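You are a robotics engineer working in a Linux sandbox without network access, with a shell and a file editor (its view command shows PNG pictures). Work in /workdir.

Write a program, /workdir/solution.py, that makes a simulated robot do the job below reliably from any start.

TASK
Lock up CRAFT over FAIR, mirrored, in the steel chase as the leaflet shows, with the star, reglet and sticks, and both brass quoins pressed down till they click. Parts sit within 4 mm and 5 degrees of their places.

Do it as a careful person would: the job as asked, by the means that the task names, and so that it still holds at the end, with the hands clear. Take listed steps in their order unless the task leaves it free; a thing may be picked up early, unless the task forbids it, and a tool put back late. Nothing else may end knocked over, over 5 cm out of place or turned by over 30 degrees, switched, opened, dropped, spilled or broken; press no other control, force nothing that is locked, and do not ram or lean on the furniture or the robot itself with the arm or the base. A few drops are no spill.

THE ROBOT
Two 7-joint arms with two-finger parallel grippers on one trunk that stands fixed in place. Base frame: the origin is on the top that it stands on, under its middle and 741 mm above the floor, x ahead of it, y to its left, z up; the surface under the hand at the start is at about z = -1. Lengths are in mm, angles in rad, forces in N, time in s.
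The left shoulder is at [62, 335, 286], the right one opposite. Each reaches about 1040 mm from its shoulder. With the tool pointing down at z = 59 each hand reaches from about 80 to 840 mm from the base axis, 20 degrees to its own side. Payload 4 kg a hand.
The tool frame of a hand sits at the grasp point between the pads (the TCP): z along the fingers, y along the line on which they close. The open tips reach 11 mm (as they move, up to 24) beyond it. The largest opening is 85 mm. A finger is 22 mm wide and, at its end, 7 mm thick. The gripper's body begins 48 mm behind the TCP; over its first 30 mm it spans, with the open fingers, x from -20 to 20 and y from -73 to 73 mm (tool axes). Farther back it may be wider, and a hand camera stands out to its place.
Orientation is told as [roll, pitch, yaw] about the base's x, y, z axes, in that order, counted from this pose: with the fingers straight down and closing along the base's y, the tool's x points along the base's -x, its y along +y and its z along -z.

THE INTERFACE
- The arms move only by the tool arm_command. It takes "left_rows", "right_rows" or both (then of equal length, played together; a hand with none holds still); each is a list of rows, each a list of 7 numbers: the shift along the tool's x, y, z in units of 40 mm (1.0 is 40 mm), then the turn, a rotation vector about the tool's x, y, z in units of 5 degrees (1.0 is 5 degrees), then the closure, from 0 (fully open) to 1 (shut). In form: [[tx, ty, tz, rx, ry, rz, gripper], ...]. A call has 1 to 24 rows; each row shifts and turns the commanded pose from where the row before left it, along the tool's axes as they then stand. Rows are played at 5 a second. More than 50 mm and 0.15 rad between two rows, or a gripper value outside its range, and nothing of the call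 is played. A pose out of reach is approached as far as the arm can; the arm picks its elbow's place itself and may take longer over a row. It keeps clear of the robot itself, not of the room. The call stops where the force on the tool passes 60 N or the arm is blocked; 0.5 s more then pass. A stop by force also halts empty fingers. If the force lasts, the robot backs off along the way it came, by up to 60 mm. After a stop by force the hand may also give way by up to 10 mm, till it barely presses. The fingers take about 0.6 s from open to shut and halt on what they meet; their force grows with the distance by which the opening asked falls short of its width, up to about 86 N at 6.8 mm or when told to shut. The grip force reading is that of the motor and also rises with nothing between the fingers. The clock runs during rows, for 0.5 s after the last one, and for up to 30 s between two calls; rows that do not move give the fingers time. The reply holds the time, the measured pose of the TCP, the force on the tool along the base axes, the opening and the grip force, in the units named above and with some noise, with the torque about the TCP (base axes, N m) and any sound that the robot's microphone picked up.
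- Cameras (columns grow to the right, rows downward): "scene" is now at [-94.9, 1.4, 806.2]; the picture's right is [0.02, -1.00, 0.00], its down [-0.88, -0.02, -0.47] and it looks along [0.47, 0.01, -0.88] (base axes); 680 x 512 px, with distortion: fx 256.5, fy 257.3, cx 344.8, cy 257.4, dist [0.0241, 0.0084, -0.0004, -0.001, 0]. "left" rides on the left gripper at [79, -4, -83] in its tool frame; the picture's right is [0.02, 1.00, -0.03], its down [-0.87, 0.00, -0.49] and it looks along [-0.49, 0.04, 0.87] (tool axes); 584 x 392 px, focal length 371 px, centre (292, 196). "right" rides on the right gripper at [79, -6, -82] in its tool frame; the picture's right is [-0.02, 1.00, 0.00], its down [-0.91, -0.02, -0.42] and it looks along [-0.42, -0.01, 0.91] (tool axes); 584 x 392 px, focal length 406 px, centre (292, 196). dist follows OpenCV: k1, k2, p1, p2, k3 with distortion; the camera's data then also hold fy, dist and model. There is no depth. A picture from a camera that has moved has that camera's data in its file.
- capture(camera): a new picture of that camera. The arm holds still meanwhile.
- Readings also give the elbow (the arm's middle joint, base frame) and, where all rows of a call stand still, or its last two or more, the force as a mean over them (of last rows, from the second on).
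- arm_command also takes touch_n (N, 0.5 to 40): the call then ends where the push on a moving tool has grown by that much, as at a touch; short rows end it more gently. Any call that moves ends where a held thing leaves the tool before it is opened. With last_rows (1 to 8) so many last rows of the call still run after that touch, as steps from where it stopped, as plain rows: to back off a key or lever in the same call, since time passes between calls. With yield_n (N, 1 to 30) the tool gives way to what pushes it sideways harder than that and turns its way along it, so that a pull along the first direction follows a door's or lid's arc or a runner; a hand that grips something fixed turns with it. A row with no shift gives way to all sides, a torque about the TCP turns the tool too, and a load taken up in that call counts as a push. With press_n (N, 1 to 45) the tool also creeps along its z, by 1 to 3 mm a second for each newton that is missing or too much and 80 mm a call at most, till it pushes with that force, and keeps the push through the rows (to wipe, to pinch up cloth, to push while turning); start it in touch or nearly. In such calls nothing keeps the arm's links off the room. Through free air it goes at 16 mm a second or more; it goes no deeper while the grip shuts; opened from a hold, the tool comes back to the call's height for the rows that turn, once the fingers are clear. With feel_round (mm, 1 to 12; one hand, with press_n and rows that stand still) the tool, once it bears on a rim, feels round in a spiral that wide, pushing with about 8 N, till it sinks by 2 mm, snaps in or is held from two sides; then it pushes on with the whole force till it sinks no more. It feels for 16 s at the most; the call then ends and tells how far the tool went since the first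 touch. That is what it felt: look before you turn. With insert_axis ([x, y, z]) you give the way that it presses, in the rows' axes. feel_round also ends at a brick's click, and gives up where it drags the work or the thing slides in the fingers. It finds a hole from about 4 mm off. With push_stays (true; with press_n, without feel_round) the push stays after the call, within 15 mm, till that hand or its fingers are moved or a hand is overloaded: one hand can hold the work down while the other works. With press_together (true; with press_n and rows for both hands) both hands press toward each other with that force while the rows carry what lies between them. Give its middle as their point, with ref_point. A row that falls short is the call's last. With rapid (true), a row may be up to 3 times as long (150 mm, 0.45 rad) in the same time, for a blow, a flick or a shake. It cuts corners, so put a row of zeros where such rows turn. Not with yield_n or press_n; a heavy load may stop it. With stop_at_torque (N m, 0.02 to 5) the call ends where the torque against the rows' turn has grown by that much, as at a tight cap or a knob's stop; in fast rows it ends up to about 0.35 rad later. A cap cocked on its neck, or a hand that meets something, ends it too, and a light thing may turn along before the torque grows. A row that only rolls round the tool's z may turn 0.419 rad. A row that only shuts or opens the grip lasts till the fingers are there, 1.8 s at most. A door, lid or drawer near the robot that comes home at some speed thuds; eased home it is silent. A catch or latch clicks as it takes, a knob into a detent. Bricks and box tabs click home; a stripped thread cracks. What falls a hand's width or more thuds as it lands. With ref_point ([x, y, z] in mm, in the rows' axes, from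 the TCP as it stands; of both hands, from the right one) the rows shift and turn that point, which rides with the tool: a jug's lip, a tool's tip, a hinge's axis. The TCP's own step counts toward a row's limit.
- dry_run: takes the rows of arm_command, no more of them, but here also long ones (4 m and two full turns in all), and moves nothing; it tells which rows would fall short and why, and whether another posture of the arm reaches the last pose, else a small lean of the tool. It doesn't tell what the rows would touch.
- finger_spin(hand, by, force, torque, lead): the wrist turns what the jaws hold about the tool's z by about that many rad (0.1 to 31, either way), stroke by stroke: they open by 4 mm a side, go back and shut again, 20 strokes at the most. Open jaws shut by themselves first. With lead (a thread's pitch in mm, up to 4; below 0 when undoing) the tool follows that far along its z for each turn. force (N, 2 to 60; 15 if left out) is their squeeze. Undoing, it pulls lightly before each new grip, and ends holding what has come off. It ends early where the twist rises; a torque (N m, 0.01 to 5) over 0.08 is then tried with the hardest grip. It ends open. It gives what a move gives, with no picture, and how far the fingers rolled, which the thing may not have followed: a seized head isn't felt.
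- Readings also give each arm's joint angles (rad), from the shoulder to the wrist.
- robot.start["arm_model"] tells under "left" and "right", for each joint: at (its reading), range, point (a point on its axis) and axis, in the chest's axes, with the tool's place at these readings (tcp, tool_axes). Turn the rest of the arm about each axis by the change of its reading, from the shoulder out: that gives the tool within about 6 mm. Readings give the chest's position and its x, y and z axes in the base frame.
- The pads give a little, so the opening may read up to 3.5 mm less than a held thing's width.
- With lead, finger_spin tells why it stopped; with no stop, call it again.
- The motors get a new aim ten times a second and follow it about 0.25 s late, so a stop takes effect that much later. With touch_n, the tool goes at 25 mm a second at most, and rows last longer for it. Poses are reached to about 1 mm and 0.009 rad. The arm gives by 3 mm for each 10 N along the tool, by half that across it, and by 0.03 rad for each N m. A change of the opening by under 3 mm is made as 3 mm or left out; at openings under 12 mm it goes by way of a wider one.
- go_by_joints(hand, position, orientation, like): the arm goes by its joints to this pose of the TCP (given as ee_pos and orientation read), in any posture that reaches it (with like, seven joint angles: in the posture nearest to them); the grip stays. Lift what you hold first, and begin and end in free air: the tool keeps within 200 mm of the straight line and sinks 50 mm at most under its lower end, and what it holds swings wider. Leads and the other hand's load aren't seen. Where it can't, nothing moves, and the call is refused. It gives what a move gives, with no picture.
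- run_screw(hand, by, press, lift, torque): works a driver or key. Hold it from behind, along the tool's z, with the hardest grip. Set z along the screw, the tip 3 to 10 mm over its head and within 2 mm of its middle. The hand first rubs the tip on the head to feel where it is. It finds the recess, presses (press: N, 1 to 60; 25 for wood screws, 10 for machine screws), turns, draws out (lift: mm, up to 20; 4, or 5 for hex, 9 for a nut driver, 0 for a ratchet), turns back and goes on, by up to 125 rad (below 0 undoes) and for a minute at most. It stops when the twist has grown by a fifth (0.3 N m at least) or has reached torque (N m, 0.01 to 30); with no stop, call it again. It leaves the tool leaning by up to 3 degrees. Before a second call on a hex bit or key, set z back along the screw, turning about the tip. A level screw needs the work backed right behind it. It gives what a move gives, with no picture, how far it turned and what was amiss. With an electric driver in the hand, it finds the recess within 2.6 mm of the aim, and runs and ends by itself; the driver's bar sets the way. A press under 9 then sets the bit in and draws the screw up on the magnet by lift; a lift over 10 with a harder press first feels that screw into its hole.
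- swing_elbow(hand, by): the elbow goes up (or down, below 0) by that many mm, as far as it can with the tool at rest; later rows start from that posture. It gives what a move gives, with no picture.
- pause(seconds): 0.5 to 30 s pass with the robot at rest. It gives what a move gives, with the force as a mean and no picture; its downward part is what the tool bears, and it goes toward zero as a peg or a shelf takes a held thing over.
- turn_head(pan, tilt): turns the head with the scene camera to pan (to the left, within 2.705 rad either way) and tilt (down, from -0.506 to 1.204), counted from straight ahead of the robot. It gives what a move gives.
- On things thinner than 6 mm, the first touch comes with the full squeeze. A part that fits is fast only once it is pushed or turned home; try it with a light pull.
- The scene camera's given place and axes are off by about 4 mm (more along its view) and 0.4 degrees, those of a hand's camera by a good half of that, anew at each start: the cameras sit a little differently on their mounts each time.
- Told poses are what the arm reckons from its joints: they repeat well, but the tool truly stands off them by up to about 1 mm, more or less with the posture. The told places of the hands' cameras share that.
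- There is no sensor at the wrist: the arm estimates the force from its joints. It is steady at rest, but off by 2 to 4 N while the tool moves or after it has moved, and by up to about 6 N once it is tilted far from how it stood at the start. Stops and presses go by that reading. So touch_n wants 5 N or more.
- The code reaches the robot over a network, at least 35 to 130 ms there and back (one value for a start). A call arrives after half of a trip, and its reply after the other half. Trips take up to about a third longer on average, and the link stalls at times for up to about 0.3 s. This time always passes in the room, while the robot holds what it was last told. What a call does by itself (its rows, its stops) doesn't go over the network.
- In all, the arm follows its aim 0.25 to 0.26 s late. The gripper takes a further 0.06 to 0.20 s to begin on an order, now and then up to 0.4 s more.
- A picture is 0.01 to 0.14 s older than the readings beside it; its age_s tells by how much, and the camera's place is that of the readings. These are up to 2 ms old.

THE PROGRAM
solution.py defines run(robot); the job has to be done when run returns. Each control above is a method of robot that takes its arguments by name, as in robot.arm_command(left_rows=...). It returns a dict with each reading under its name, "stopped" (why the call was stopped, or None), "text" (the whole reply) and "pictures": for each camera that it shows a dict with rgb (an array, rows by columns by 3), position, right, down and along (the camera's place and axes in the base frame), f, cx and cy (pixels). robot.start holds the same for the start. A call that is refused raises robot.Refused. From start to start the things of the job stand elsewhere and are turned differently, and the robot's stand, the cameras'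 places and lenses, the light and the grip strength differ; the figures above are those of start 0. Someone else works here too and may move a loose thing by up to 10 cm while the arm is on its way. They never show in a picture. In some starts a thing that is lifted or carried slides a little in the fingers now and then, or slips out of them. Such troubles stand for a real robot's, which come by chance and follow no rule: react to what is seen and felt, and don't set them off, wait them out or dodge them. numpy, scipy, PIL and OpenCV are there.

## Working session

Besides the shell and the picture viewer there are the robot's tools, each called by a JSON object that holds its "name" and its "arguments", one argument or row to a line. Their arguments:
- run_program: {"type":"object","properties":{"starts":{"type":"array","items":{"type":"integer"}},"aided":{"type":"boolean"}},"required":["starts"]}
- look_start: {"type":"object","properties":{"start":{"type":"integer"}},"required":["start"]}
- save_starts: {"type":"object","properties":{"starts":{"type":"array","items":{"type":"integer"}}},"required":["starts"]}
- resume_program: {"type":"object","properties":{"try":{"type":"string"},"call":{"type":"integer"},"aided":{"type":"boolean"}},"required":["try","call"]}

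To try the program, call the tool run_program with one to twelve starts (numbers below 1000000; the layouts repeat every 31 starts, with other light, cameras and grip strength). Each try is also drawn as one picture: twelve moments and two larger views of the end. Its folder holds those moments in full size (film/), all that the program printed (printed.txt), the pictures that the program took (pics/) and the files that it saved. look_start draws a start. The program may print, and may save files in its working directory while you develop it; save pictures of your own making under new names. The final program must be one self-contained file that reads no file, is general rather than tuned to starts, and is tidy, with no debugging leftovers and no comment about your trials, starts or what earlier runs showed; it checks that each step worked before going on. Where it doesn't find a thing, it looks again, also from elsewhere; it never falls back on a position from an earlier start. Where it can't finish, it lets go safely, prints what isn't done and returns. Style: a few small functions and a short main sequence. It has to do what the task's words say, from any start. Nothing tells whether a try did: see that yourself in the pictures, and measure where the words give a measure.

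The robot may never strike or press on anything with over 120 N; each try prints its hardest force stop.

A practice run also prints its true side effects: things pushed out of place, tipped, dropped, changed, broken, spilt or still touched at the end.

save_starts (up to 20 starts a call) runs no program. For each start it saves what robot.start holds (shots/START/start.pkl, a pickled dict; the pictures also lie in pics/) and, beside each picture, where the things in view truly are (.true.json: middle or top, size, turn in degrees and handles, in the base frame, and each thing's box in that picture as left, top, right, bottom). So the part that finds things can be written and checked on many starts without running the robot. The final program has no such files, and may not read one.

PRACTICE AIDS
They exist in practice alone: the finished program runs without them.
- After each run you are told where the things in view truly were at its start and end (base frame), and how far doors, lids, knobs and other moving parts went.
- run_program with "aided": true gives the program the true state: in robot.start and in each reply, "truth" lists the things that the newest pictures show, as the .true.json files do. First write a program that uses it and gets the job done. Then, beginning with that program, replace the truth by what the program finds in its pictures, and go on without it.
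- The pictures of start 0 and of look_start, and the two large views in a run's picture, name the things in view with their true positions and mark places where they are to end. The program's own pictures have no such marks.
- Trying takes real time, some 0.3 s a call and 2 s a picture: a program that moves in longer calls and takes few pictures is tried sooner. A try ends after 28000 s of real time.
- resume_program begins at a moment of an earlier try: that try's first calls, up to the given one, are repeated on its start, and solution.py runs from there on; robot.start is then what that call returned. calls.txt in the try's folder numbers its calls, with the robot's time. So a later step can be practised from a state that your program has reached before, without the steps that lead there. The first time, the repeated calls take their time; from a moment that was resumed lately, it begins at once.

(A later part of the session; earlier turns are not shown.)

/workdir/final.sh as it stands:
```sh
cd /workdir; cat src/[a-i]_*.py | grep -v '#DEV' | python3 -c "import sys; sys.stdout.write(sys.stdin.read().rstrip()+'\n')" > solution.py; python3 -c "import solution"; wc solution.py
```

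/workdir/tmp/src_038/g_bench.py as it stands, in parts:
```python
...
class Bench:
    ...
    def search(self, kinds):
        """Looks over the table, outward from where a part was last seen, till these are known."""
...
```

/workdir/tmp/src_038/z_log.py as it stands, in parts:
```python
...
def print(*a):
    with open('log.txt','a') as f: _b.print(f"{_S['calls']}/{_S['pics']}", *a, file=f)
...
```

{"name": "run_program", "arguments": {
  "starts": [407],
  "aided": true
}}

```text
start 407: the program ran to its end; ended at 1072 s after 601 calls; force stops 0; side effects: none; picture: runs/041_start407/film.png
truly, at the start (base frame, mm): letter c type block middle [701.0, -10.0, 5.0], turned -49.0 degrees; letter r type block middle [982.0, -43.0, 5.0], turned 88.0 degrees; letter a type block middle [84.0, -167.0, 5.0], turned 116.0 degrees; letter f type block middle [717.0, -257.0, 5.0], turned -141.0 degrees; letter t type block middle [159.0, -154.0, 5.0], turned -136.0 degrees; letter f type block middle [304.0, 139.0, 5.0], turned 176.0 degrees; letter a type block middle [198.0, 216.0, 5.0], turned 3.0 degrees; letter i type block middle [709.0, 40.0, 5.0], turned 103.0 degrees; letter r type block middle [364.0, 136.0, 5.0], turned 139.0 degrees; star type block middle [219.0, -15.0, 5.0], turned 73.0 degrees; thin red reglet middle [792.0, -236.0, 2.0], turned 86.0 degrees; short spacing stick middle [149.0, 72.0, 2.0], turned 35.0 degrees; long spacing stick middle [519.0, -184.0, 2.0], turned 3.0 degrees; short quoin middle [892.0, -69.0, 2.0], turned -81.0 degrees; long quoin middle [779.0, 98.0, 2.0], turned 29.0 degrees; poster leaflet middle [456.0, -334.0, 125.0], turned 172.0 degrees
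truly, at the end (base frame, mm): letter c type block middle [701.0, -10.0, 5.0], turned -49.0 degrees; letter r type block middle [982.0, -43.0, 5.0], turned 88.0 degrees; letter a type block middle [84.0, -167.0, 5.0], turned 116.0 degrees; letter f type block middle [717.0, -257.0, 5.0], turned -141.0 degrees; letter t type block middle [159.0, -154.0, 5.0], turned -136.0 degrees; letter f type block middle [304.0, 139.0, 5.0], turned 176.0 degrees; letter a type block middle [198.0, 216.0, 5.0], turned 3.0 degrees; letter i type block middle [709.0, 40.0, 5.0], turned 103.0 degrees; letter r type block middle [364.0, 136.0, 5.0], turned 139.0 degrees; star type block middle [219.0, -15.0, 5.0], turned 73.0 degrees; thin red reglet middle [792.0, -236.0, 2.0], turned 86.0 degrees; short spacing stick middle [149.0, 72.0, 2.0], turned 35.0 degrees; long spacing stick middle [519.0, -184.0, 2.0], turned 3.0 degrees; short quoin middle [892.0, -69.0, 2.0], turned -81.0 degrees; long quoin middle [518.0, 76.0, 2.0], turned -51.0 degrees; steel chase middle [505.0, -50.0, 4.0], turned 174.0 degrees
```

```bash
cd /workdir && sh final.sh; cat > qs.py <<'E'
import re,sys,glob
s=''
for l in open(sorted(glob.glob('runs/*/log.txt'))[-1]):
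    w=l.split()
    if 'TRUE' in l: s+=' t'+re.search(r"'tilt': (\d+)",l+"'tilt': 0")[1]
    if 'TRY' in l: a,_,b=s.rpartition(' '); print(a); s=f'{w[0]} {b} {w[2]},{w[3]}'
    if ' gap ' in l: s+=f' gap {w[2]} F{w[4]}'
    if 'lifted' in l: s+=f' lift {w[2]}'
    if 'FAIL' in l or 'CRASH' in l: s+=l.strip()[:50]+' '
print(s)
E
python3 qs.py
```

```text
 1659 11007 80938 solution.py
 gap 21.1 F76.1
124/22 t90 10,9 gap 21.1 F73.7 t90 lift 21.1 t90
146/25 t70 10,9 gap 22.4 F82.7 t71 lift 22.4 t71
168/28 t70 6,9 gap 12.5 F0.1 t70 lift 12.5 t70
190/31 t70 10,3 gap 22.4 F49.7 t70 lift 22.4 t70
211/34 t90 11.5,9 gap 21.1 F77.0 t90 lift 21.1 t90
232/37 t90 10,9 gap 21.1 F77.1 t90 lift 21.1 t90
250/40 t90 10,9 gap 21.1 F89.2 t90 lift 21.1 t90
268/43 t90 6,9 gap 21.1 F72.5 t90 lift 21.1 t90
286/46 t90 10,3 gap 21.1 F34.6 t90 lift 21.1 t90
304/49 t70 11.5,9 gap 22.4 F82.3 t71 lift 22.4 t71
325/52 t70 10,9 gap 22.4 F79.6 t70 lift 22.4 t70
343/55 t70 10,9 gap 22.4 F81.4 t71 lift 22.4 t71
362/58 t70 6,9 gap 11.6 F0.4 t70 lift 11.2 t70
383/61 t70 10,3 gap 22.4 F52.4 t70 lift 22.4 t70
401/64 t70 11.5,9 gap 22.4 F80.2 t70 lift 22.4 t70
422/67 t70 10,9 gap 22.4 F79.9 t70 lift 22.4 t70
440/70 t70 10,9 gap 22.4 F82.6 t72 lift 22.4 t72
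458/73 t90 6,9 gap 21.1 F89.1 t90 lift 21.1 t90
476/76 t70 10,3 gap 22.4 F51.0 t72 lift 22.4 t72
494/79 t90 11.5,9 gap 21.1 F76.7 t90 lift 21.1 t90
515/82 t70 10,9 gap 22.4 F81.7 t72 lift 22.4 t72
533/85 t70 10,9 gap 22.4 F85.5 t71 lift 22.4 t71
551/88 t70 6,9 gap 12.0 F0.5 t70 lift 12.0 t70
571/91 t70 10,3 gap 22.4 F52.1 t70 lift 22.4 t70
589/94 t90 11.5,9 gap 21.1 F75.5 t90 lift 21.1 t90
```

```bash
cd /workdir && ls && cat src/h_grip.py
```

```text
aug.py
ba.py
ba2.py
bm.py
build.sh
bv.py
dev.py
ed.py
ev.py
ev2.py
evv.py
exp_base.py
explore_base.py
final.sh
fr.py
lay.py
lint.py
mkset.py
mkset2.py
mont.py
off.py
pics
pix.py
pix2.py
pm.py
qs.py
rl.py
runs
shots
solution.py
src
start0
t1.py
t10.py
t11.py
t12.py
t13.py
t14.py
t15.py
t16.py
t17.py
t18.py
t19.py
t2.py
t20.py
t21.py
t22.py
t23.py
t24.py
t25.py
t26.py
t27.py
t28.py
t29.py
t3.py
t30.py
t31.py
t32.py
t4.py
t40.py
t41.py
t42.py
t43.py
t44.py
t45.py
t46.py
t47.py
t48.py
t49.py
t5.py
t50.py
t51.py
t6.py
t7.py
t8.py
t9.py
t_scene.py
tab.py
tidy1.py
tidy2.py
tmp
tr.py
tr2.py
tr3.py
v.py
vis.py
# ---------------------------------------------------------------- gripping

@dataclass
class Grip:
    """A hand's pose on a part, the width between its fingers, and its frame in the part's."""
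    hand: Hand
    part: Part
    pose: np.ndarray
    width: float
    hold: np.ndarray
    cost: float = 0
    gape: float = GAPE

    def balls(self):
        size = np.array(SIZES[self.part.kind]) * self.part.scale - 6
        points = grid(np.linspace(-.5, .5, 7), (-.5, .5), (-.5, .5)) * size
        load = carry(np.linalg.inv(self.hold), points)
        return np.r_[hand_balls(self.width), np.insert(load, 3, 3, 1)]

    def pose_for(self, at):
        """The hand's pose that puts the part at a frame."""
        return self.hand.unwound(pose_of(at @ self.hold))


def withdrawn(poses, by):
    poses = np.array(poses)
    poses[..., :3] = carry(frame(poses), [0, 0, by])
    return poses


def crowding(hand, poses, opening, solids, clearance):
    """A cost for coming close to things on the way to each pose; infinite where it is too close."""
    def free(solids, backs):
        return np.min([room(hand, withdrawn(poses, by), balls, solids) for by in backs], 0)

    balls = hand_balls(opening)
    below, around = free(solids[:1], [0]), free(solids[1:], [0, 20, 45])
    costs = ramp(below, 4, 0) + 2 * ramp(around, 14, 0)
    return np.where(np.minimum(below, around) > clearance, costs, np.inf)


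def grips_on(bench, part, variants, gape=GAPE):
    """The free grips on a part among variants of (shift along the fingers' width, depth of
    the tips under the top of its body, skew, pitch)."""
    at, size, found = frame(part.pose), np.array(SIZES[part.kind]) * bench.scale, []
    up = np.abs(at[2, :3]).argmax()
    for hand, axis, sign in itertools.product(bench.hands, range(3), (-1, 1)):
        low, high = bounds(part.kind)[[0, -1], axis] * bench.scale
        width, solids = high - low, bench.solids(hand, part)
        if axis == up or width > 70:
            continue
        y, z, top = at[:3, axis] * sign, at[:3, up] * np.sign(at[2, up]), np.eye(4)
        middle = at[:3, 3] + y * sign * (low + high) / 2
        top[:3] = np.c_[np.cross(y, z), y, z, middle + z * size[up] / 2]
        usable = variants[np.abs(variants[:, 0]) <= max(7, size[3 - axis - up] / 2 - 12)]
        tips = frame(np.insert(usable * (1, -1, 1, 1), (1, 3), 0, 1))
        poses = hand.unwound(pose_of(top @ tips @ frame([0, 0, tip(width)])))
        tight = np.maximum(*(crowding(hand, poses, width + more, solids, min(1, gape / GAPE))
                             for more in (0, gape)))
        costs = effort(hand, poses) + np.abs(usable) @ (.03, -.25, .15, 0) + 2 + tight
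        found += [Grip(hand, part, pose, width, np.linalg.inv(at) @ frame(pose), cost, gape)
                  for pose, cost in zip(poses, costs) if cost < np.inf]
    return found


def slanting_grips(bench, part):
    """Grips from many directions; fingers that come askew open wider and turn the part."""
    shifts = (0, -50, 50) if part.kind in SPACERS else (0, -2.5, 2.5)
    skews = (0, -25, 25, -45, 45) if part.kind in SPACERS else (0, -25, 25)
    bites = [bite for bite in part.pose[2] + (4, 0, -2.5, -5) if bite > 2]
    return [grip for skew in skews for grip in grips_on(
        bench, part, grid(shifts, bites, [skew], range(-60, 61, 15)), GAPE + 1.3 * abs(skew))]


def free_spots(bench, part, rest):
    """Frames at which a part could be laid down handily, and their costs."""
    middle, solids = bench.middle(), bench.solids(None, part)[1:]
    steps, height = range(-360, 361, 30), resting_height(part.kind, rest) * bench.scale + .5
    poses = grid(middle[0] + steps, middle[1] + steps, [height], range(0, 360, 30), *zip(rest))
    along = np.linspace(-.5, .5, 5)[:, None] * (SIZES[part.kind][0], 0, 0)
    farthest = np.maximum(*(length(poses[:, :2] - shoulder[:2]) for shoulder in SHOULDER.values()))
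    moved = length(poses[:, :3] - part.pose[:3])
    unturned = (frame(poses) * frame(part.pose))[:, :3, :3].sum((1, 2)) > 1.3
    costs = (length(poses[:, :3] - middle) / 200 + moved / 600 + 8 * unturned * (moved < 90)
             + 20 * ramp(distance(carry(frame(poses), along), solids).min(1), 50, 15)
             + 5 * ramp(distance(poses[:, :3] + (0, 0, 100), bench.fixed), 150, 50)
             + 5 * ramp(farthest, 640, 720)
             + 50 * (poses[:, 0] < 100) + 50 * (bench.from_edge(poses[:, :3]) < 120))
    best = np.argsort(costs)[:150]
    return frame(poses[best]), costs[best]


def delivery_costs(bench, grip, targets, clearance=1):
    """What it costs to bring a gripped part to each of the frames; infinite where it cannot."""
    poses, solids = grip.pose_for(targets), bench.solids(grip.hand, grip.part)
    return (grip.cost + effort(grip.hand, poses) + np.abs(poses[:, 3] - grip.pose[3]) / 150
            + crowding(grip.hand, poses, grip.width + 6, solids, clearance))


def first_feasible(bench, options):
    """The cheapest plan that the arms can follow; a plan lists grips with their target frames."""
    def feasible(grip, target):
        hand, end = grip.hand, grip.pose_for(target)
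        stops = [hand.aim, withdrawn(grip.pose, 45), raised(end, 30)]
        legs = [route(hand, a, b, hand_balls(grip.width), bench.solids(hand, grip.part))
                for a, b in zip(stops, stops[1:])]
        return all(leg is not None for leg in legs) and bench.can_follow(
            hand, np.vstack([coarse(legs[0]), grip.pose, coarse(legs[1]), end]))

    plans = [plan for cost, plan in bench.ranked(options)[:10] if cost < 40]
    return next((plan for plan in plans if all(feasible(*leg) for leg in plan)), None)


def plan_direct(bench, part, target):
    """A plan that takes an upright part from above, by the top of its body, straight to the
    target. The fingers must not stand out beyond its left end, where its neighbour will be."""
    if not part.is_upright():
        return None
    bite, options = 5.5 if part.kind in STICKS else BITE, []
    for grip in grips_on(bench, part, grid((0, -5, 5, -20, 20), [bite], [0], [0])):
        for turn in turns(part.kind):
            twin = replace(grip, hold=frame([0, 0, 0, turn]) @ grip.hold)
            if abs(twin.hold[1, 1]) > .9 and twin.hold[0, 3] + SIZES[part.kind][0] / 2 > 12:
                options.append((delivery_costs(bench, twin, target[None])[0], [(twin, target)]))
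    return first_feasible(bench, options)


def plan_relay(bench, part, rest):
    """A plan that lays a part down on a free spot, tipping it to the given rest if need be."""
    spots, spot_costs = free_spots(bench, part, rest)
    options = []
    for grip in sorted(slanting_grips(bench, part), key=lambda grip: grip.cost):
        _, sideways, upward, _ = (spots[0] @ grip.hold)[2]
        if abs(sideways) < .1 and upward > .45 and len(options) < 80:
            costs = delivery_costs(bench, grip, spots) + spot_costs
            options.append((costs.min(), [(grip, spots[costs.argmin()])]))
    return first_feasible(bench, options)


def plan_handover(bench, part):
    """A plan that rolls a long part upright by passing it from one hand to the other."""
    if abs(frame(part.pose)[2, 1]) < .9:
        return None
    spots, spot_costs = free_spots(bench, part, UPRIGHT)
    aloft, options = spots @ frame([0, 0, 60, 0, part.pose[4] / 2]), []
    width, wrist = SIZES[part.kind][1] * bench.scale, [0, 0, WRIST]
    for giver in grips_on(bench, part, grid([-20], (10, 6), [0], [-15])):
        hand = next(hand for hand in bench.hands if hand is not giver.hand)
        hold = (frame([0, 0, 0, 180 * (giver.hold[0, 0] > 0)]) @ frame([-20, 0, -1, 0, 0, -15])
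                @ frame([0, 0, tip(width)]))
        taker = Grip(hand, part, hand.aim, width, hold)
        apart = (carry(aloft @ hold, wrist) - carry(aloft @ giver.hold, wrist))[:, 1]
        costs = (spot_costs + delivery_costs(bench, giver, aloft, 10)
                 + delivery_costs(bench, taker, aloft, 10) + delivery_costs(bench, taker, spots)
                 + 50 * ramp(apart * hand.side, 400, 200))
        for i in np.argsort(costs)[:3]:
            second = replace(taker, pose=taker.pose_for(aloft[i]))
            options.append((costs[i], [(giver, aloft[i]), (second, spots[i])]))
    return first_feasible(bench, options)


def take(bench, grip, leeway):
    """Closes a hand on a part, and checks that it is between the fingers."""
    hand = grip.hand
    hand.opening = min(85, grip.width + grip.gape)
    bench.go(hand, withdrawn(grip.pose, 45))
    print('   take', hand.name, grip.pose.round(1), hand.reading("wrist_force")) #DEV
    if hand.feel(grip.pose, 6, 8):
        print('   MET', (hand.measured() - grip.pose)[:3], hand.reading("wrist_force")); hand.capture() #DEV
        raise Trouble(f"the fingers met something at the {grip.part.kind}")
    hand.set_opening(grip.width - SQUEEZE)
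    print('   gap', hand.reading("finger_gap"), round(grip.width, 1), hand.reading("grip_force"), hand.reading("wrist_force"), (hand.measured() - hand.aim)[:3]) #DEV
    if abs(hand.reading("finger_gap") - grip.width) > leeway:
        hand.set_opening(grip.width + grip.gape)
        raise Trouble(f"the {grip.part.kind} is not between the fingers")
    hand.grip, grip.width = grip, min(grip.width, hand.reading("finger_gap") + 1)
    bench.loose = [part for part in bench.loose if part is not grip.part]


def let_go(hand, gape):
    width, hand.grip = hand.grip.width, None
    hand.set_opening(width + gape)
    hand.follow(divide([hand.aim, withdrawn(hand.aim, 45)], 15))


def carry_to(bench, grip, target):
    """Lifts a held part clear and brings it to a frame."""
    hand = grip.hand
    lowest = carry(frame(hand.aim), grip.balls()[:, :3])[:, 2].min()
    hand.follow(divide([hand.aim, raised(hand.aim, max(0, 48 - lowest))], 15))
    bench.go(hand, grip.pose_for(target))


def lay_down(bench, grip, spot):
    carry_to(bench, grip, frame([0, 0, 35]) @ spot)
    grip.hand.feel(grip.pose_for(spot), 5, 7)
    bench.loose.append(replace(grip.part, pose=pose_of(spot)))
    bench.last_seen = spot[:3, 3]
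    let_go(grip.hand, 8)


def put_aside(bench, grip):
    """Lays a held part on a free spot, on the face that is now its lowest."""
    def tilt(rest):
        return length(frame([0, 0, 0, 0, *rest])[2, :3] - held[2, :3])

    held = frame(grip.hand.aim) @ np.linalg.inv(grip.hold)
    rest = min((UPRIGHT, ON_SIDE, ON_END, FACE_DOWN), key=tilt)
    spots, costs = free_spots(bench, grip.part, rest)
    lay_down(bench, grip, spots[np.argmin(costs + delivery_costs(bench, grip, spots))])


def pick_out(bench, part):
    """Takes a part off the chase, by a shallow grip if there is no room for more."""
    shifts, bites = (0, -7, 7, -20, 20, -45, 45), (1.5, 2, 2.5, 4, 6, 8)
    variants = grid(shifts, bites, [0], (0, -15, 15, -30, 30))
    grips = [grip for gape in (5, 8, 12) for grip in grips_on(bench, part, variants, gape)]
    print('   pick out', len(grips)) #DEV
    for _, grip in bench.ranked([(grip.cost - grip.gape / 6, grip) for grip in grips])[:12]:
        if bench.reach(grip.hand, withdrawn(grip.pose, 45)):
            print('   by', grip.hand.name, grip.pose.round(), grip.gape, carry(grip.hold, [0, 0, -tip(grip.width)])) #DEV
            take(bench, grip, 6.5)
            grip.hand.capture() #DEV
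            return put_aside(bench, grip)
    raise Trouble(f"the {part.kind} cannot be taken out of the chase")
```

```bash
cd /workdir && cat src/i_job.py; cat ed.py final.sh
```

```text
# ---------------------------------------------------------------- the job

@dataclass
class Place:
    """Where a part belongs in the forme, how high the fingertips are as it is let go, and its
    way there: steps of x, y and z off that pose and of the dip of its leading end."""
    kind: str
    x: float
    y: float
    yaw: float
    tips: float
    way: list


def line_of_type(kinds, y, tips):
    """Each block slides up against the head or the reglet, then left against its neighbour,
    and eases off."""
    ends = np.cumsum([WIDTHS[kind] for kind in kinds])
    way = [(10, -5, 0, 0), (10, 1.3, 0, 0), (-1.3, 1.3, 0, 0), (-.2, .2, 0, 0)]
    return [Place(kind, end - WIDTHS[kind] / 2, y, 0, tips, way) for kind, end in zip(kinds, ends)]


# A stick slides in over the rim, packs the type and backs off. Sticks and quoins dip one end
# into their slot, find its wall with that end and level out.
PLACES = [*line_of_type("CRAFT"[::-1], -20, WALL + 1.5),
          Place("reglet", 72.2, -44, 0, FLOOR + 9,
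                [(8, -24, 0, 0), (-2.5, -24, 0, 0), (-1.2, -24, 0, 0)]),
          *line_of_type(["star", *"FAIR"[::-1]], -68, FLOOR + 19),
          Place("short stick", 148.9, -44.4, -90, FLOOR + 23,
                [(20, -7, 2.5, 0), (-1.5, -7, 2.5, 0), (3, -7, 2.5, 0), (3, -7, .5, 6),
                 (3, 2, .5, 6), (3, 1, 0, 0)]),
          Place("long stick", 78.4, -94, 0, FLOOR + 23,
                [(8, -20, 2.5, 0), (8, 1.5, 2.5, 0), (8, -2.1, 2.5, 0), (8, -2.1, .5, 4),
                 (-2, -2.1, .5, 4), (.4, -2.1, .5, 4), (.4, -2.1, 0, 0)]),
          Place("short quoin", 165.7, -44.8, 90, WALL + 2,
                [(0, 5, 5, 12), (0, -3.5, 5, 12), (0, -2.2, 0, 0)]),
          Place("long quoin", 72.6, -110.1, 0, WALL + 2,
                [(5, 0, 4, 8), (-3.5, 0, 4, 8), (-2.5, 0, 0, 0)])]


def over(bench, place, x, y, height, dip=0):
    """The frame of a part off its place, with its middle at a height."""
    return bench.in_forme(place.x, place.y, 0) @ frame([x, y, height, place.yaw, 0, -dip])


def plan_for(bench, part, place):
    """The next moves that bring a part nearer to its place, or None."""
    return (plan_direct(bench, part, over(bench, place, *place.way[0][:2], HOVER))
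            or plan_relay(bench, part, UPRIGHT) or plan_handover(bench, part)
            or plan_relay(bench, part, ON_SIDE))


def locate(bench, place):
    """Finds the part for a place and measures it from close by, as the hand comes for it."""
    bench.sought = (place.kind,)
    bench.search([other.kind for other in PLACES[len(bench.done):] if other.kind == place.kind])
    for turn in (0, 80, -80, 160):
        if place.kind not in [part.kind for part in bench.loose]:
            bench.search([place.kind])
        parts = [part for part in bench.loose if part.kind == place.kind]
        if not parts:
            break
        part = min(parts, key=lambda part: (not part.sure, not part.is_upright(),
                                            length(part.pose[:3] - bench.last_seen)))
        for hand in filter(Hand.contorted, bench.hands):
            bench.park(hand)
        plan, bench.last_seen = plan_for(bench, part, place), part.pose[:3]
        hand, yaw = (plan[0][0].hand, plan[0][0].pose[3] + turn) if plan else (None, None)
        picture = bench.look(part.pose[:3], 190 + .7 * SIZES[part.kind][0], hand, yaw, insist=False)
        bench.loose.remove(part)
        for seen in bench.take_stock(picture):
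            certain = seen.sure or turn == 160 and seen.is_like(part)
            if certain and seen.kind == part.kind and length((seen.pose - part.pose)[:2]) < 30:
                return seen
    for part in bench.loose:
        part.sure &= part.kind in SPARE and len(spares(bench.loose)) <= len(SPARE)
    raise Trouble(f"no {place.kind} is found")


def fetch(bench, place):
    """Takes the part for a place, turns it upright if need be, and holds it over that place."""
    for _ in range(5):
        plan = plan_for(bench, locate(bench, place), place)
        if not plan:
            raise Trouble(f"the {place.kind} cannot be reached")
        grip, target = plan[0]
        direct = len(plan) == 1 and target[2, 3] > HOVER - 1
        take(bench, grip, 2.5 if direct or place.kind in SPACERS else 5)
        grip.hand.capture() #DEV
        for taker, spot in plan[1:]:
            carry_to(bench, grip, target)
            take(bench, taker, 2.5)
            taker.hand.capture() #DEV
            let_go(grip.hand, 10)
            bench.park(grip.hand)
            grip, target = taker, spot
        if direct:
            carry_to(bench, grip, target)
            return grip
        lay_down(bench, grip, target)
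    raise Trouble(f"the {place.kind} does not come to lie handily")


def set_in(bench, grip, place):
    """Lowers a held part beside its place, slides it home and lets go."""
    hand = grip.hand
    picture = hand.capture()
    held = Part(place.kind, pose_of(picture.hand @ np.linalg.inv(grip.hold)), bench.scale)
    again = refine(Patch(picture, held.pose[:3], .6), held, bench.scale) #DEV
    print('   held', pose_of(np.linalg.inv(frame(held.pose)) @ frame(again.pose))[[0, 1, 3]], round(again.scale / bench.scale, 3), round(again.score)) #DEV
    picture.paint(picture.hidden, held.corners(3))
    if not bench.follow_chase([picture], 1.5):
        bench.view_chase(hand)
        bench.go(hand, grip.pose_for(over(bench, place, *place.way[0][:2], HOVER)))
    height = place.tips * bench.scale + tip(grip.width) - grip.hold[2, 3]
    first, *others = [grip.pose_for(over(bench, place, x, y, height + z, dip))
                      for x, y, z, dip in place.way]
    if not hand.feel(raised(first, 20), 4, 8):
        hand.feel(first, 4, 8)
    print('   down', (hand.measured() - first)[2].round(1), bench.forme[:3, :3].T @ hand.reading("wrist_force")) #DEV
    if hand.measured()[2] > first[2] + 3.5:
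        raise Trouble(f"the {place.kind} does not go down")
    for pose in others:
        hand.move(pose, step=3, touch_n=16)
        print('   slide', bench.forme[:3, :3].T @ hand.reading("wrist_force"), bench.forme[:3, :3].T @ (hand.measured() - pose)[:3]) #DEV
    if hand.measured()[2] > others[-1][2] + 3.5:
        raise Trouble(f"the {place.kind} does not go in")
    bench.lose_track(hand)
    let_go(hand, 3)


def approach(bench, tips, opening):
    """Brings the handiest hand over the first of some frames for its fingertips; gives that
    hand and its poses for them."""
    ways = [(hand, hand.unwound(pose_of(tips @ frame([0, 0, tip(opening), turn]))))
            for hand in bench.hands for turn in (0, 180)]
    options = [(effort(hand, poses)[0] + length(poses[0] - hand.aim) / 100, hand, poses)
               for hand, poses in ways]
    for _, hand, poses in bench.ranked(options):
        hand.opening = opening
        if bench.reach(hand, raised(poses[0], 35)):
            return hand, poses
    raise Trouble("no hand gets over the chase")


def push_reglet(bench, place):
    """Pushes the reglet against the first line with the sides of both fingers."""
    tips = [bench.in_forme(place.x, y, FLOOR) @ frame([0, -11, 2.5, 90]) for y in (-76, -47, -52)]
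    hand, (start, end, back) = approach(bench, tips, 70)
    if hand.feel(start, 5, 7):
        raise Trouble("the fingers do not get behind the reglet")
    hand.move(end, step=3, touch_n=9)
    hand.follow([back, raised(back, 45)])


def feel_stick(bench, place):
    """Touches a stick's outer edge with the shut fingers; tells whether it is down in its slot."""
    top = over(bench, place, *place.way[-1][:2], WALL * bench.scale)
    hand, (home,) = approach(bench, [top @ frame([0, 5.5 if place.yaw else -5.5, 0])], 0)
    hand.feel(raised(home, -6), 2.5, 6)
    height = hand.measured()[2] - home[2]
    print('   touch', height.round(1), hand.reading("wrist_force"), hand.clicked) #DEV
    hand.follow([raised(home, 45)])
    return -1.8 < height < 2.5


def press_quoin(bench, place):
    """Presses a quoin ever harder with the shut fingers; tells whether it has clicked home."""
    def is_home():
        return any(hand.clicked for hand in bench.hands) and abs(hand.measured()[2] - home[2]) < 2.5

    top = over(bench, place, *place.way[-1][:2], (WALL + 6) * bench.scale)
    hand, (home,) = approach(bench, [top], 0)
    hand.feel(raised(home, -4), 2.5, 6)
    print('   touch', (hand.measured()[2] - home[2]).round(1), hand.reading("wrist_force"), hand.clicked) #DEV
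    for force in (20, 32, 45):
        if not is_home() and -2.5 < hand.measured()[2] - home[2] < 10:
            hand.move(*[hand.aim] * 6, press_n=force)
            hand.trust_reading(1)
            print('   press', (hand.measured()[2] - home[2]).round(1), hand.reading("wrist_force"), hand.clicked) #DEV
    locked = is_home()
    hand.follow([raised(home, 45)])
    return locked


def is_in_place(bench, part, place):
    """Whether a part is seen so near its place that packing and locking do the rest."""
    off = np.linalg.inv(frame(bench.seat(place).pose)) @ frame(part.pose)
    print('   CHECK', place.kind, pose_of(off), round(part.score)) #DEV
    askew = np.abs(wrap(heading(off[:3, 0]) - np.array(turns(part.kind)))).min()
    near = (np.abs(off[:3, 3]) < (5.5, 5.5, 9 if part.kind in QUOINS else 5)).all()
    return part.score > 50 and near and askew < 8 and part.is_upright()


def make_sure(bench, place):
    """Brings home a part that has been set in; tells whether it is heard, felt or seen there."""
    if place.kind in QUOINS:
        return press_quoin(bench, place)
    if place.kind in STICKS:
        return feel_stick(bench, place)
    if place.kind == "reglet":
        push_reglet(bench, place)
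    picture = bench.view_chase(bench.nearest_hand())
    due = bench.seat(place)
    return is_in_place(bench, refine(Patch(picture, due.pose[:3], .6), due, bench.scale), place)


def retrieve(bench, place):
    """Seeks a part in and around the chase, and takes it out unless it is in its place; tells
    whether it is."""
    hand = bench.nearest_hand()
    bench.view_chase(hand)
    if place.kind in STICKS and feel_stick(bench, place):
        return True
    pictures = bench.survey(hand)
    bench.follow_chase(pictures, 3)
    spots = grid(range(-20, 200, 42), range(-140, 40, 42), (FLOOR, WALL + 2))
    grounds = carry(bench.forme, spots * bench.scale)
    part = find_fallen(pictures, place.kind, bench.scale, grounds, bench.loose, bench.seated())
    if is_in_place(bench, part, place):
        return True
    gap = distance(np.vstack([part.corners(), part.pose[:3]]), bench.chase()).min()
    if part.score > 40 and gap < 15:
        pick_out(bench, part)
    return False


def recover(bench):
    """Frees the hands after a failed step; what is still held goes back on the table."""
    for hand in sorted(bench.hands, key=Hand.holds):
        with suppress(Trouble):
            if hand.holds():
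                put_aside(bench, hand.grip)
        with suppress(Trouble):
            if hand.grip:
                hand.capture() #DEV
                bench.lose_track(hand)
                let_go(hand, 8)
            elif hand.aim[2] < 130:
                hand.move(withdrawn(hand.aim, 50), step=15)
            bench.park(hand)


def persist(bench, step, *arguments):
    """Does a step; after a failure it frees the hands and tries in another way."""
    for bench.whim in range(6):
        try:
            return step(bench, *arguments)
        except (Trouble, bench.robot.Refused) as trouble:
            print(f"A step has failed: {trouble}.")
            recover(bench)
            reason = str(trouble)
    raise Trouble(reason)


def lock_in(bench, place):
    """Brings a part to its place, from the table or from where a failed attempt has left it."""
    print(place.kind, bench.whim, max(h.reply['clock'] for h in bench.hands)) #DEV
    near = length(bench.last_seen - bench.middle()) < 260 or bench.whim > 2
    there = bench.released and near and retrieve(bench, place)
    if not there:
        set_in(bench, fetch(bench, place), place)
    if not (there and place.kind in WIDTHS or make_sure(bench, place)):
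        raise Trouble(f"the {place.kind} is not in its place")
    bench.tick_off(place)


def clear_view(bench):
    """Takes both arms up and out to their sides."""
    for hand in bench.hands:
        hand.move(np.r_[hand.aim[:2], 400, hand.aim[3:]])
    for hand in bench.hands:
        hand.move(np.r_[400, 380 * hand.side, 400, hand.aim[3:]])
        hand.straighten()


def run(robot):
    bench = Bench(robot)
    try:
        clear_view(bench)
        persist(bench, find_fixtures)
        for hand in bench.hands:
            persist(bench, calibrate, hand)
        bench.search([place.kind for place in PLACES] + ["spare"] * len(SPARE))
        for place in PLACES:
            persist(bench, lock_in, place)
        print("The forme is locked up: both quoins have clicked.")
    except (Trouble, robot.Refused) as trouble:
        missing = ", ".join(place.kind for place in PLACES[len(bench.done):])
        print(f"Not done, since {trouble}. Not in place: {missing}.")
    recover(bench)


def sub(f,a,b):
    f=f if '/' in f else 'src/'+f
    s=open(f).read(); assert s.count(a)==1,(f,a,s.count(a)); open(f,'w').write(s.replace(a,b))
cd /workdir; cat src/[a-i]_*.py | grep -v '#DEV' | python3 -c "import sys; sys.stdout.write(sys.stdin.read().rstrip()+'\n')" > solution.py; python3 -c "import solution"; wc solution.py
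```

```bash
cd /workdir && cat src/a_head.py; cat off.py
```

```text
"""Locks up CRAFT over FAIR, mirrored, in the steel chase.

Lengths are in mm and angles in degrees. A pose is [x, y, z, yaw, roll, pitch], a frame is its
4 x 4 matrix. The forme's frame lies on the table under the inner corner at the head and left
of the chase, with x along the lines of type and y toward the head. Sizes of the chase and the
parts are nominal and go with one scale, which is measured.
"""
import itertools
import re
from contextlib import suppress
from dataclasses import dataclass, replace
from functools import lru_cache

import cv2
import numpy as np
from scipy.ndimage import map_coordinates
from scipy.optimize import least_squares
from scipy.spatial.transform import Rotation
from scipy.special import softmax

FLOOR, WALL = 4, 19
WELL = [(0, 0), (159.6, 0), (159.6, -20.8), (172.8, -20.8), (172.8, -68.8), (159.6, -68.8),
        (159.6, -104), (110.8, -104), (110.8, -117.2), (34.4, -117.2), (34.4, -104), (0, -104)]
RIM = [(-15, 15), (184, 15), (184, -128.4), (-15, -128.4)]
FLANGE = [(-22.7, 22.7), (191.7, 22.7), (191.7, -136.1), (-22.7, -136.1)]
MIDDLE = np.array([84.5, -56.7, 0])
TABLE_TOP = np.array([1350, 800])

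# The leaflet's sheet, and its drawings, titles and border as (x, y, width, height, darkness).
SHEET, SHEET_SLOPE = (447, 320), 60
PRINT = [(-145, 200, 112, 72, .55), (-2, 200, 112, 72, .3), (141, 200, 112, 72, .35),
         (-145, 59, 112, 72, .35), (-2, 73, 112, 72, .7), (141, 66, 130, 96, .7),
         (-98, 301, 228, 20, .45), (140, 136, 134, 14, .45),
         (0, 160, *SHEET, -.3), (0, 335, 500, 30, .5)]

SHOULDER = {"left": np.array([60., 330, 286]), "right": np.array([60., -330, 286])}
UPPER_ARM, FOREARM, WRIST = 421, 314, 310
# How far the fingers reach down a part, open beyond its width and shut below it.
BITE, GAPE, SQUEEZE = 7.5, 12, 9
# How high a part is held over its place, and how wide a berth things are given on the way.
HOVER, BERTH = 56, 14
DOWN = np.diag([-1., 1, -1, 1])


class Trouble(Exception):
    """A step did not work; it may work after a fresh look."""


# ---------------------------------------------------------------- geometry

def frame(pose):
    """The frames of one or more poses; missing angles are zero."""
    pose = np.asarray(pose, float)
    pose = np.concatenate([pose, np.zeros(pose.shape[:-1] + (6 - pose.shape[-1],))], -1)
    out = np.tile(np.eye(4), pose.shape[:-1] + (1, 1))
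    out[..., :3, :3] = Rotation.from_euler("ZXY", pose[..., 3:], degrees=True).as_matrix()
    out[..., :3, 3] = pose[..., :3]
    return out


def pose_of(at):
    angles = Rotation.from_matrix(at[..., :3, :3]).as_euler("ZXY", degrees=True)
    return np.concatenate([at[..., :3, 3], angles], -1)


def carry(at, points):
    """Points given in one or more frames, told in the outer frame."""
    points = np.asarray(points, float)
    origin = at[..., None, :3, 3] if points.ndim > 1 else at[..., :3, 3]
    return points @ np.swapaxes(at[..., :3, :3], -1, -2) + origin


def raised(pose, by):
    return pose + np.array([0, 0, by, 0, 0, 0])


def length(vectors):
    return np.linalg.norm(vectors, axis=-1)


def heading(vectors):
    return np.degrees(np.arctan2(vectors[..., 1], vectors[..., 0]))


def wrap(angle, period=360):
    return (angle + period / 2) % period - period / 2


def grid(*axes):
    return np.stack(np.meshgrid(*axes, indexing="ij"), -1).reshape(-1, len(axes)).astype(float)


def climb(score, best, steps, halvings=4):
    """Pattern search from a guess; score rates many rows at once."""
    moves = grid(*[(0, -step, step) if step else (0,) for step in steps])
    for _ in range(60):
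        values = score(best + moves)
        best = best + moves[values.argmax()]
        if values.argmax() == 0:
            if not halvings:
                break
            moves, halvings = moves / 2, halvings - 1
    return best, values.max()


"""offline planner test over the layouts"""
import os; os.environ['OPENBLAS_NUM_THREADS']='1'
import rl
from mkset import *
class FH(Hand):
    def move(s,*poses,step=40,**k): s.aim=np.array(poses[-1],float); return True
    def trust_reading(s,x): pass
    def can_follow(s,p): return True
    def contorted(s): return False
    def capture(s): return s
    def holds(s): return s.grip is not None
    def reading(s,w): return s.opening+SQUEEZE if w=='finger_gap' else Hand.reading(s,w)
def mk(s):
    L=LAY[s]; r=type('R',(),dict(start=dev.start(s),Refused=KeyError))(); b=Bench(r); b.hands=[FH(r,n) for n in SHOULDER]
    for h in b.hands: h.aim=h.home.copy()
    b.forme,b.scale,b.fixed=L['forme'],L['k'],L['fixed']; b.top=solid(b.in_forme(*MIDDLE),(-675,-400,-999),(675,400,999),0)
    for t in L['parts']:
        rest=ON_SIDE if t['tilt'] else UPRIGHT; yaw=t['yaw']
        for e in SET:
            if e['start']%31==s and e['truth']:
                for q in e['parts']:
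                    if q['kind']==t['kind'] and length(q['pose'][:2]-t['xy'])<12: yaw,rest=q['pose'][3],tuple(q['pose'][4:])
        b.loose.append(Part(t['kind'],np.array([*t['xy'],resting_height(t['kind'],rest)*L['k'],yaw+SPIN*b.dice.random(),*rest]),L['k'],100,True))
    return b
SET=pickle.load(open('tmp/set.pkl','rb')); SPIN=float(os.environ.get('SPIN',0))
rl.print=lambda *a:None
def sim(s):
    b=mk(s); out=[]; t0=time.time()
    for pl in PLACES:
        o=''
        try:
            for _ in range(4):
                ps=[p for p in b.loose if p.kind==pl.kind]
                if not ps: o='?'; break
                part=min(ps,key=lambda p:length(p.pose[:3]-b.middle())); plan=plan_for(b,part,pl)
                if not plan: raise Trouble(f'unreach {part.pose.round()}')
                h=b.look(part.pose[:3],190+.7*SIZES[part.kind][0],plan[0][0].hand,plan[0][0].pose[3],False)
                v=carry(frame(h.aim),h.mount[:3,3])-part.pose[:3]; a=np.degrees(np.arccos(v[2]/length(v))); o+=('x' if h is not plan[0][0].hand else '')+(f'({a:.0f})' if a>22 else '')
                plan=plan_for(b,part,pl)
                if not plan: raise Trouble(f'unreach2 {part.pose.round()}')
                g,t=plan[0]; o+=f'[skew{(g.gape-12)/1.3:.0f} {g.pose.round().astype(int).tolist()}]' if g.gape>12 else ''; g.width=max(g.width,9); take(b,g,3)
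                for g2,t2 in plan[1:]: carry_to(b,g,t); take(b,g2,3); let_go(g.hand,10); b.park(g.hand); g,t=g2,t2; o+='H'
                if t[2,3]>HOVER-1: carry_to(b,g,t); let_go(g.hand,3); b.look(b.middle(),280,g.hand); break
                lay_down(b,g,t); o+='r'
        except Trouble as e:
            o+=' FAIL '+str(e)
            for h in b.hands: h.aim=h.home.copy(); h.grip=None
            b.loose=[p for p in b.loose if p is not part]
        if o: out.append(f'{pl.kind}:{o}')
    return f"{s} {time.time()-t0:.0f}s "+', '.join(out)
if __name__=='__main__':
    with Pool(2) as pool:
        for x in pool.imap(sim,[int(a) for a in sys.argv[1:]] or range(31)): print(x,flush=True)
```

```bash
cd /workdir && cat src/g_bench.py
```

```text
# ---------------------------------------------------------------- the bench

class Bench:
    """The hands, and what is known of the things on the table."""

    def __init__(self, robot):
        self.robot, self.hands = robot, [Hand(robot, name) for name in SHOULDER]
        self.fixed, self.loose, self.done = list(ROBOT), [], []
        self.sought, self.last_seen, self.released = (), None, False
        self.forme, self.scale, self.top = frame([0, 0, -100]), 1, None
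        self.dice, self.whim = np.random.default_rng(0), 0

    def in_forme(self, x, y, z, *angles):
        return self.forme @ frame([x * self.scale, y * self.scale, z * self.scale, *angles])

    def middle(self):
        return self.in_forme(*MIDDLE)[:3, 3]

    def seat(self, place):
        """The part as it should sit in its place."""
        due = self.in_forme(place.x, place.y, FLOOR + SIZES[place.kind][2] / 2, place.yaw)
        return Part(place.kind, pose_of(due), self.scale, sure=True)

    def seated(self):
        return [self.seat(place) for place in self.done]

    def nearest_hand(self):
        return min(self.hands, key=lambda hand: length(hand.aim[:3] - self.middle()))

    def lose_track(self, hand):
        """Notes that what a hand has held may now lie anyhow below it."""
        self.last_seen, self.released = hand.aim[:3] * (1, 1, 0), True

    def tick_off(self, place):
        self.done, self.released = [*self.done, place], False
        for hand in self.hands:
            hand.clicked = False

    def guesses(self, reach):
        """Rows of [x, y, z, yaw, scale] for the chase's middle, if it has moved that far."""
        steps = np.arange(-reach, reach + 1, 20)
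        return (np.r_[self.middle(), pose_of(self.forme)[3], self.scale]
                + grid(steps, steps, [0], steps / 3, [0]))

    def from_edge(self, points):
        """How far the points lie inside the table's edge."""
        return -distance(points, [self.top])

    def chase(self):
        """The floor and the four walls of the chase as obstacles."""
        (left, foot), (right, head), (width, depth) = RIM[3], RIM[1], WELL[6]
        boxes = [((*FLANGE[3], 0), (*FLANGE[1], FLOOR)),
                 ((left, 0, 0), (right, head, WALL)), ((left, foot, 0), (right, depth, WALL)),
                 ((left, foot, 0), (0, head, WALL)), ((width, foot, 0), (right, head, WALL))]
        return [solid(self.forme, *box * self.scale, 0) for box in np.array(boxes)]

    def solids(self, hand, but=None):
        """What a hand has to keep clear of."""
        parts = [solid(frame(part.pose), *bounds(part.kind)[[0, -1]] * part.scale,
                       0 if part.sure else 3)
                 for part in self.loose + self.seated() if part is not but]
        busy = [solid(frame(other.aim), (-60, -30, 100), (0, 30, 400), 50)
                for other in self.hands if other is not hand and other.grip]
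        return [TABLE, *self.fixed, *self.chase(), *parts, *busy]

    def ranked(self, options):
        """The options by their first item, a cost; after failures chance has a say."""
        return sorted(options, key=lambda option: option[0] + self.whim * self.dice.random())

    def can_follow(self, hand, path, alone=True):
        for other in self.hands:
            if alone and other is not hand and not other.grip:
                self.park(other)
        return hand.can_follow(path)

    def reach(self, hand, pose, patience=1):
        """Brings a hand to the pose, with the other one out of the way, if that can be done."""
        path = route(hand, hand.aim, pose, hand.balls(), self.solids(hand), patience)
        if path is None or not self.can_follow(hand, coarse(path), pose is not hand.home):
            print('   no way', hand.name, path is None, hand.aim.round(), pose.round()) #DEV
            return False
        hand.follow(path)
        return True

    def go(self, hand, pose):
        if not self.reach(hand, pose, patience=8):
            raise Trouble(f"the {hand.name} hand finds no way")

    def park(self, hand):
        if length(hand.aim - hand.home) > 10:
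            self.go(hand, hand.home)
            if hand.contorted():
                print('   STRAIGHTEN', hand.name, hand.reading("joint angles")) #DEV
                hand.straighten()

    def viewpoints(self, hand, point, away, yaw):
        """Costs and poses with a free sight of a point; those right above it are the cheapest."""
        yaws = np.arange(0, 360, 20) + (yaw or 0)
        poses = grid([0], [0], [0], yaws, [0], (-20, 0, 12, 24, 45, 60))
        poses[:, :3] = point - carry(frame(poses), carry(hand.mount, [0, -.08 * away, away]))
        poses = hand.unwound(poses)
        sights = carry(frame(poses), hand.mount[:3, 3]) - point
        lines = point + sights[:, None] * np.linspace(.15, .9, 12)[:, None]
        free = distance(lines, self.fixed).min(1)
        good = (room(hand, poses, hand_balls(85), self.solids(hand)) > 12) & (free > 5)
        turned = 0 if yaw is None else np.abs(wrap(poses[:, 3] - yaw))
        costs = (effort(hand, poses) + np.degrees(np.arccos(sights[:, 2] / length(sights))) / 15
                 + ramp(free, 50, 0) * 4 + turned / 20)
        return zip(costs[good], poses[good])

    def look(self, point, away, by=None, yaw=None, insist=True):
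        """A picture of a point from that far away; a hand and its yaw may be wished for."""
        options = [(cost + 2.5 * (hand is not by), hand, pose)
                   for hand in ([by] if by and insist else self.hands)
                   for cost, pose in self.viewpoints(hand, point, away, yaw)]
        for _, hand, pose in self.ranked(options)[:12]:
            hand.opening = hand.opening if hand.grip else 85
            if self.reach(hand, pose):
                return hand.capture()
        raise Trouble("a place cannot be looked at")

    def survey(self, hand):
        """Pictures of the chase from six sides."""
        middle, pictures = self.middle(), []
        for away, aside, turn in ((360, -130, -130), (360, 130, -130), (240, 0, -40),
                                  (340, -120, 50), (340, 120, 50), (240, 0, 135)):
            yaw = heading(middle - hand.shoulder) + 180 + turn
            pictures.append(self.look(carry(frame([*middle, yaw]), [0, aside, 0]), away, hand, yaw))
        return pictures

    def follow_chase(self, pictures, spread):
        """Corrects the place of the chase, which slides easily; tells whether it was seen."""
        x, y, _, yaw = pose_of(self.forme)[:4]
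        fit, _, share = fit_chase(pictures, np.r_[x, y, yaw, self.scale, np.zeros(6)],
                                  np.r_[spread, spread, spread / 2, np.zeros(7)], (8, 5, 3, 2))
        print('   chase', (fit[:3] - (x, y, yaw)).round(2), round(share, 2)) #DEV
        if share > .45:
            self.forme = frame([*fit[:2], 0, fit[2]])
        return share > .3

    def view_chase(self, hand):
        """A picture of the whole chase, which is sought farther off if it has been moved."""
        for away in (280, 480, 280, 480, 280):
            picture = self.look(self.middle(), away, hand)
            if self.follow_chase([picture], 3) and away < 400:
                return picture
            rough, fit = spot_chase(picture, self.guesses(120))
            if fit > .4:
                fit = measure_chase([picture], np.r_[rough[:4], self.scale],
                                    np.r_[10, 10, 5, np.zeros(7)])[0]
                self.forme = frame([*fit[:2], 0, fit[2]])
        raise Trouble("the chase is not seen")

    def hide_fixtures(self, picture):
        for fixture in self.fixed:
            picture.paint(picture.hidden, hull(fixture))
        for shoulder in SHOULDER.values():
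            picture.paint(picture.hidden, shoulder * (1, 1, 0) + CUBE * (108, 108, 16))
        outline = np.vstack([np.insert(line, 2, z, 1)
                             for line, z in ((FLANGE, 0), (FLANGE, FLOOR), (RIM, WALL))])
        picture.paint(picture.hidden, carry(self.forme, outline * self.scale), border=3)

    def take_stock(self, picture):
        """Brings the list of loose parts up to date with a picture; gives the new ones."""
        self.hide_fixtures(picture)
        kept = []
        for part in self.loose:
            if not in_clear_view(picture, part):
                kept.append(part)
            elif part.sure:
                again = refine(Patch(picture, part.pose[:3], .6), part, self.scale)
                if again.score > .7 * part.score and length(again.pose - part.pose) < 5:
                    kept.append(part)
        known = [part for part in kept if part.sure]
        tumbled = self.sought + SPARE * (len(spares(known)) < len(SPARE))
        new = find_parts(picture, known, guises(tumbled), self.scale)
        new = [part for part in new if self.from_edge(part.pose[:3]) > 30]
        print('   saw', [(p.kind, p.pose[[0,1,3,4,5]].round().astype(int).tolist(), round(p.score), bool(p.sure), p.second) for p in new]) #DEV
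        self.loose = [part for part in kept if not any(map(part.overlaps, new))] + new
        return new

    def search(self, kinds):
        """Looks over the table, outward from where a part was last seen, till these are known."""
        unseen = self.middle() + grid(range(-800, 801, 30), range(-800, 801, 30), [0])
        unseen = unseen[(self.from_edge(unseen) > 30) & (unseen[:, 0] > -120)
                        & (distance(unseen, self.fixed + self.chase()) > 15)]
        for _ in range(22):
            known = [part.kind for part in self.loose if part.sure]
            known += ["spare"] * len(spares(self.loose))
            if all(known.count(kind) >= kinds.count(kind) for kind in kinds) or not len(unseen):
                return
            hints = [length(unseen - part.pose[:3]) < 30 for part in self.loose if not part.sure]
            weights = np.exp(-length(unseen - self.last_seen) / 180) * (1 + 10 * np.any(hints, 0))
            close = length(unseen - unseen[:, None]) < 150
            best = (close @ weights).argmax()
            point = np.average(unseen[close[best]], 0, weights[close[best]])
            point = unseen[length(unseen - point).argmin()]
            seen = length(unseen - point) < 50
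            print('  search', point.round()) #DEV
            with suppress(Trouble):
                picture = self.look(point, 400)
                framed = picture.shows(unseen[:, None] + CUBE * (60, 60, 0)).all(1)
                self.take_stock(picture)
                seen |= framed & picture.shows(unseen)
            unseen = unseen[~seen]


def find_fixtures(bench):
    """Finds the chase, the leaflet and the table roughly, with the head's camera."""
    scene = Picture(bench.robot.capture(camera="scene")["pictures"]["scene"])
    chase, chase_fit = spot_chase(scene, grid(range(150, 701, 25), range(-400, 401, 25), [-4],
                                              range(0, 180, 15), [1.06]))
    (x, y, _, yaw, size), leaflet_fit = spot_leaflet(scene, chase)
    table, table_fit = spot_table(scene, chase)
    print('fixtures', chase, chase_fit, x, y, yaw, size, leaflet_fit, table, table_fit) #DEV
    if chase_fit < .4 or leaflet_fit < .3 or table_fit < .15:
        raise Trouble("the chase, the leaflet and the table are not all seen")
    leaflet = solid(frame([x, y, 0, yaw, SHEET_SLOPE]), (-SHEET[0] / 2 * size, 0, -190),
                    (SHEET[0] / 2 * size, SHEET[1] * size, 0), 10)
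    corner = np.r_[TABLE_TOP / 2 * table[4], 1000]
    bench.fixed, bench.top = [*ROBOT, leaflet], solid(frame(table[:4]), -corner, corner, 0)
    # The head of the chase is the long side that faces the leaflet.
    centred = frame([*chase[:2], 0, yaw + wrap(chase[3] - yaw, 180)])
    bench.forme, bench.scale = centred @ frame(-MIDDLE * chase[4]), chase[4]
    bench.last_seen = bench.middle()


def calibrate(bench, hand):
    """Feels the height of the chase's floor, and measures chase and camera from several sides."""
    if bench.whim:
        find_fixtures(bench)
    middle, yaw = bench.middle(), pose_of(bench.forme)[3]
    ahead = heading(middle - hand.shoulder) + 180
    above = hand.unwound([*middle[:2], 70, ahead + wrap(yaw - ahead, 90), 0, 0])
    hand.opening = 14
    bench.go(hand, above)
    hand.follow([raised(above, -25)])
    if not hand.feel(raised(above, -62), 1.5, 5):
        raise Trouble("the floor of the chase is not felt")
    error = FLOOR * bench.scale + tip(14) - hand.measured()[2]
    hand.shift[2] += error
    hand.aim = raised(hand.aim, error)
    hand.follow([raised(above, 30)])
    pictures = bench.survey(hand)
    rough = np.median([spot_chase(picture, bench.guesses(0))[0] for picture in pictures], 0)
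    fit, count, share = measure_chase(pictures, (rough + bench.guesses(0)[0]) / 2,
                                      np.array([10, 10, 5, .1, 3, 3, 8, .5, .5, .5]))
    print('calibrated', hand.name, hand.shift, rough, fit, fit[3].round(3), count, share) #DEV
    if count < 200 or share < .66 or length(rough[:2] - middle[:2]) > 35:
        raise Trouble("the chase is not seen clearly")
    bench.forme, bench.scale = frame([*fit[:2], 0, fit[2]]), fit[3]
    hand.mount_error = hand.mount_error @ frame(fit[4:])
```

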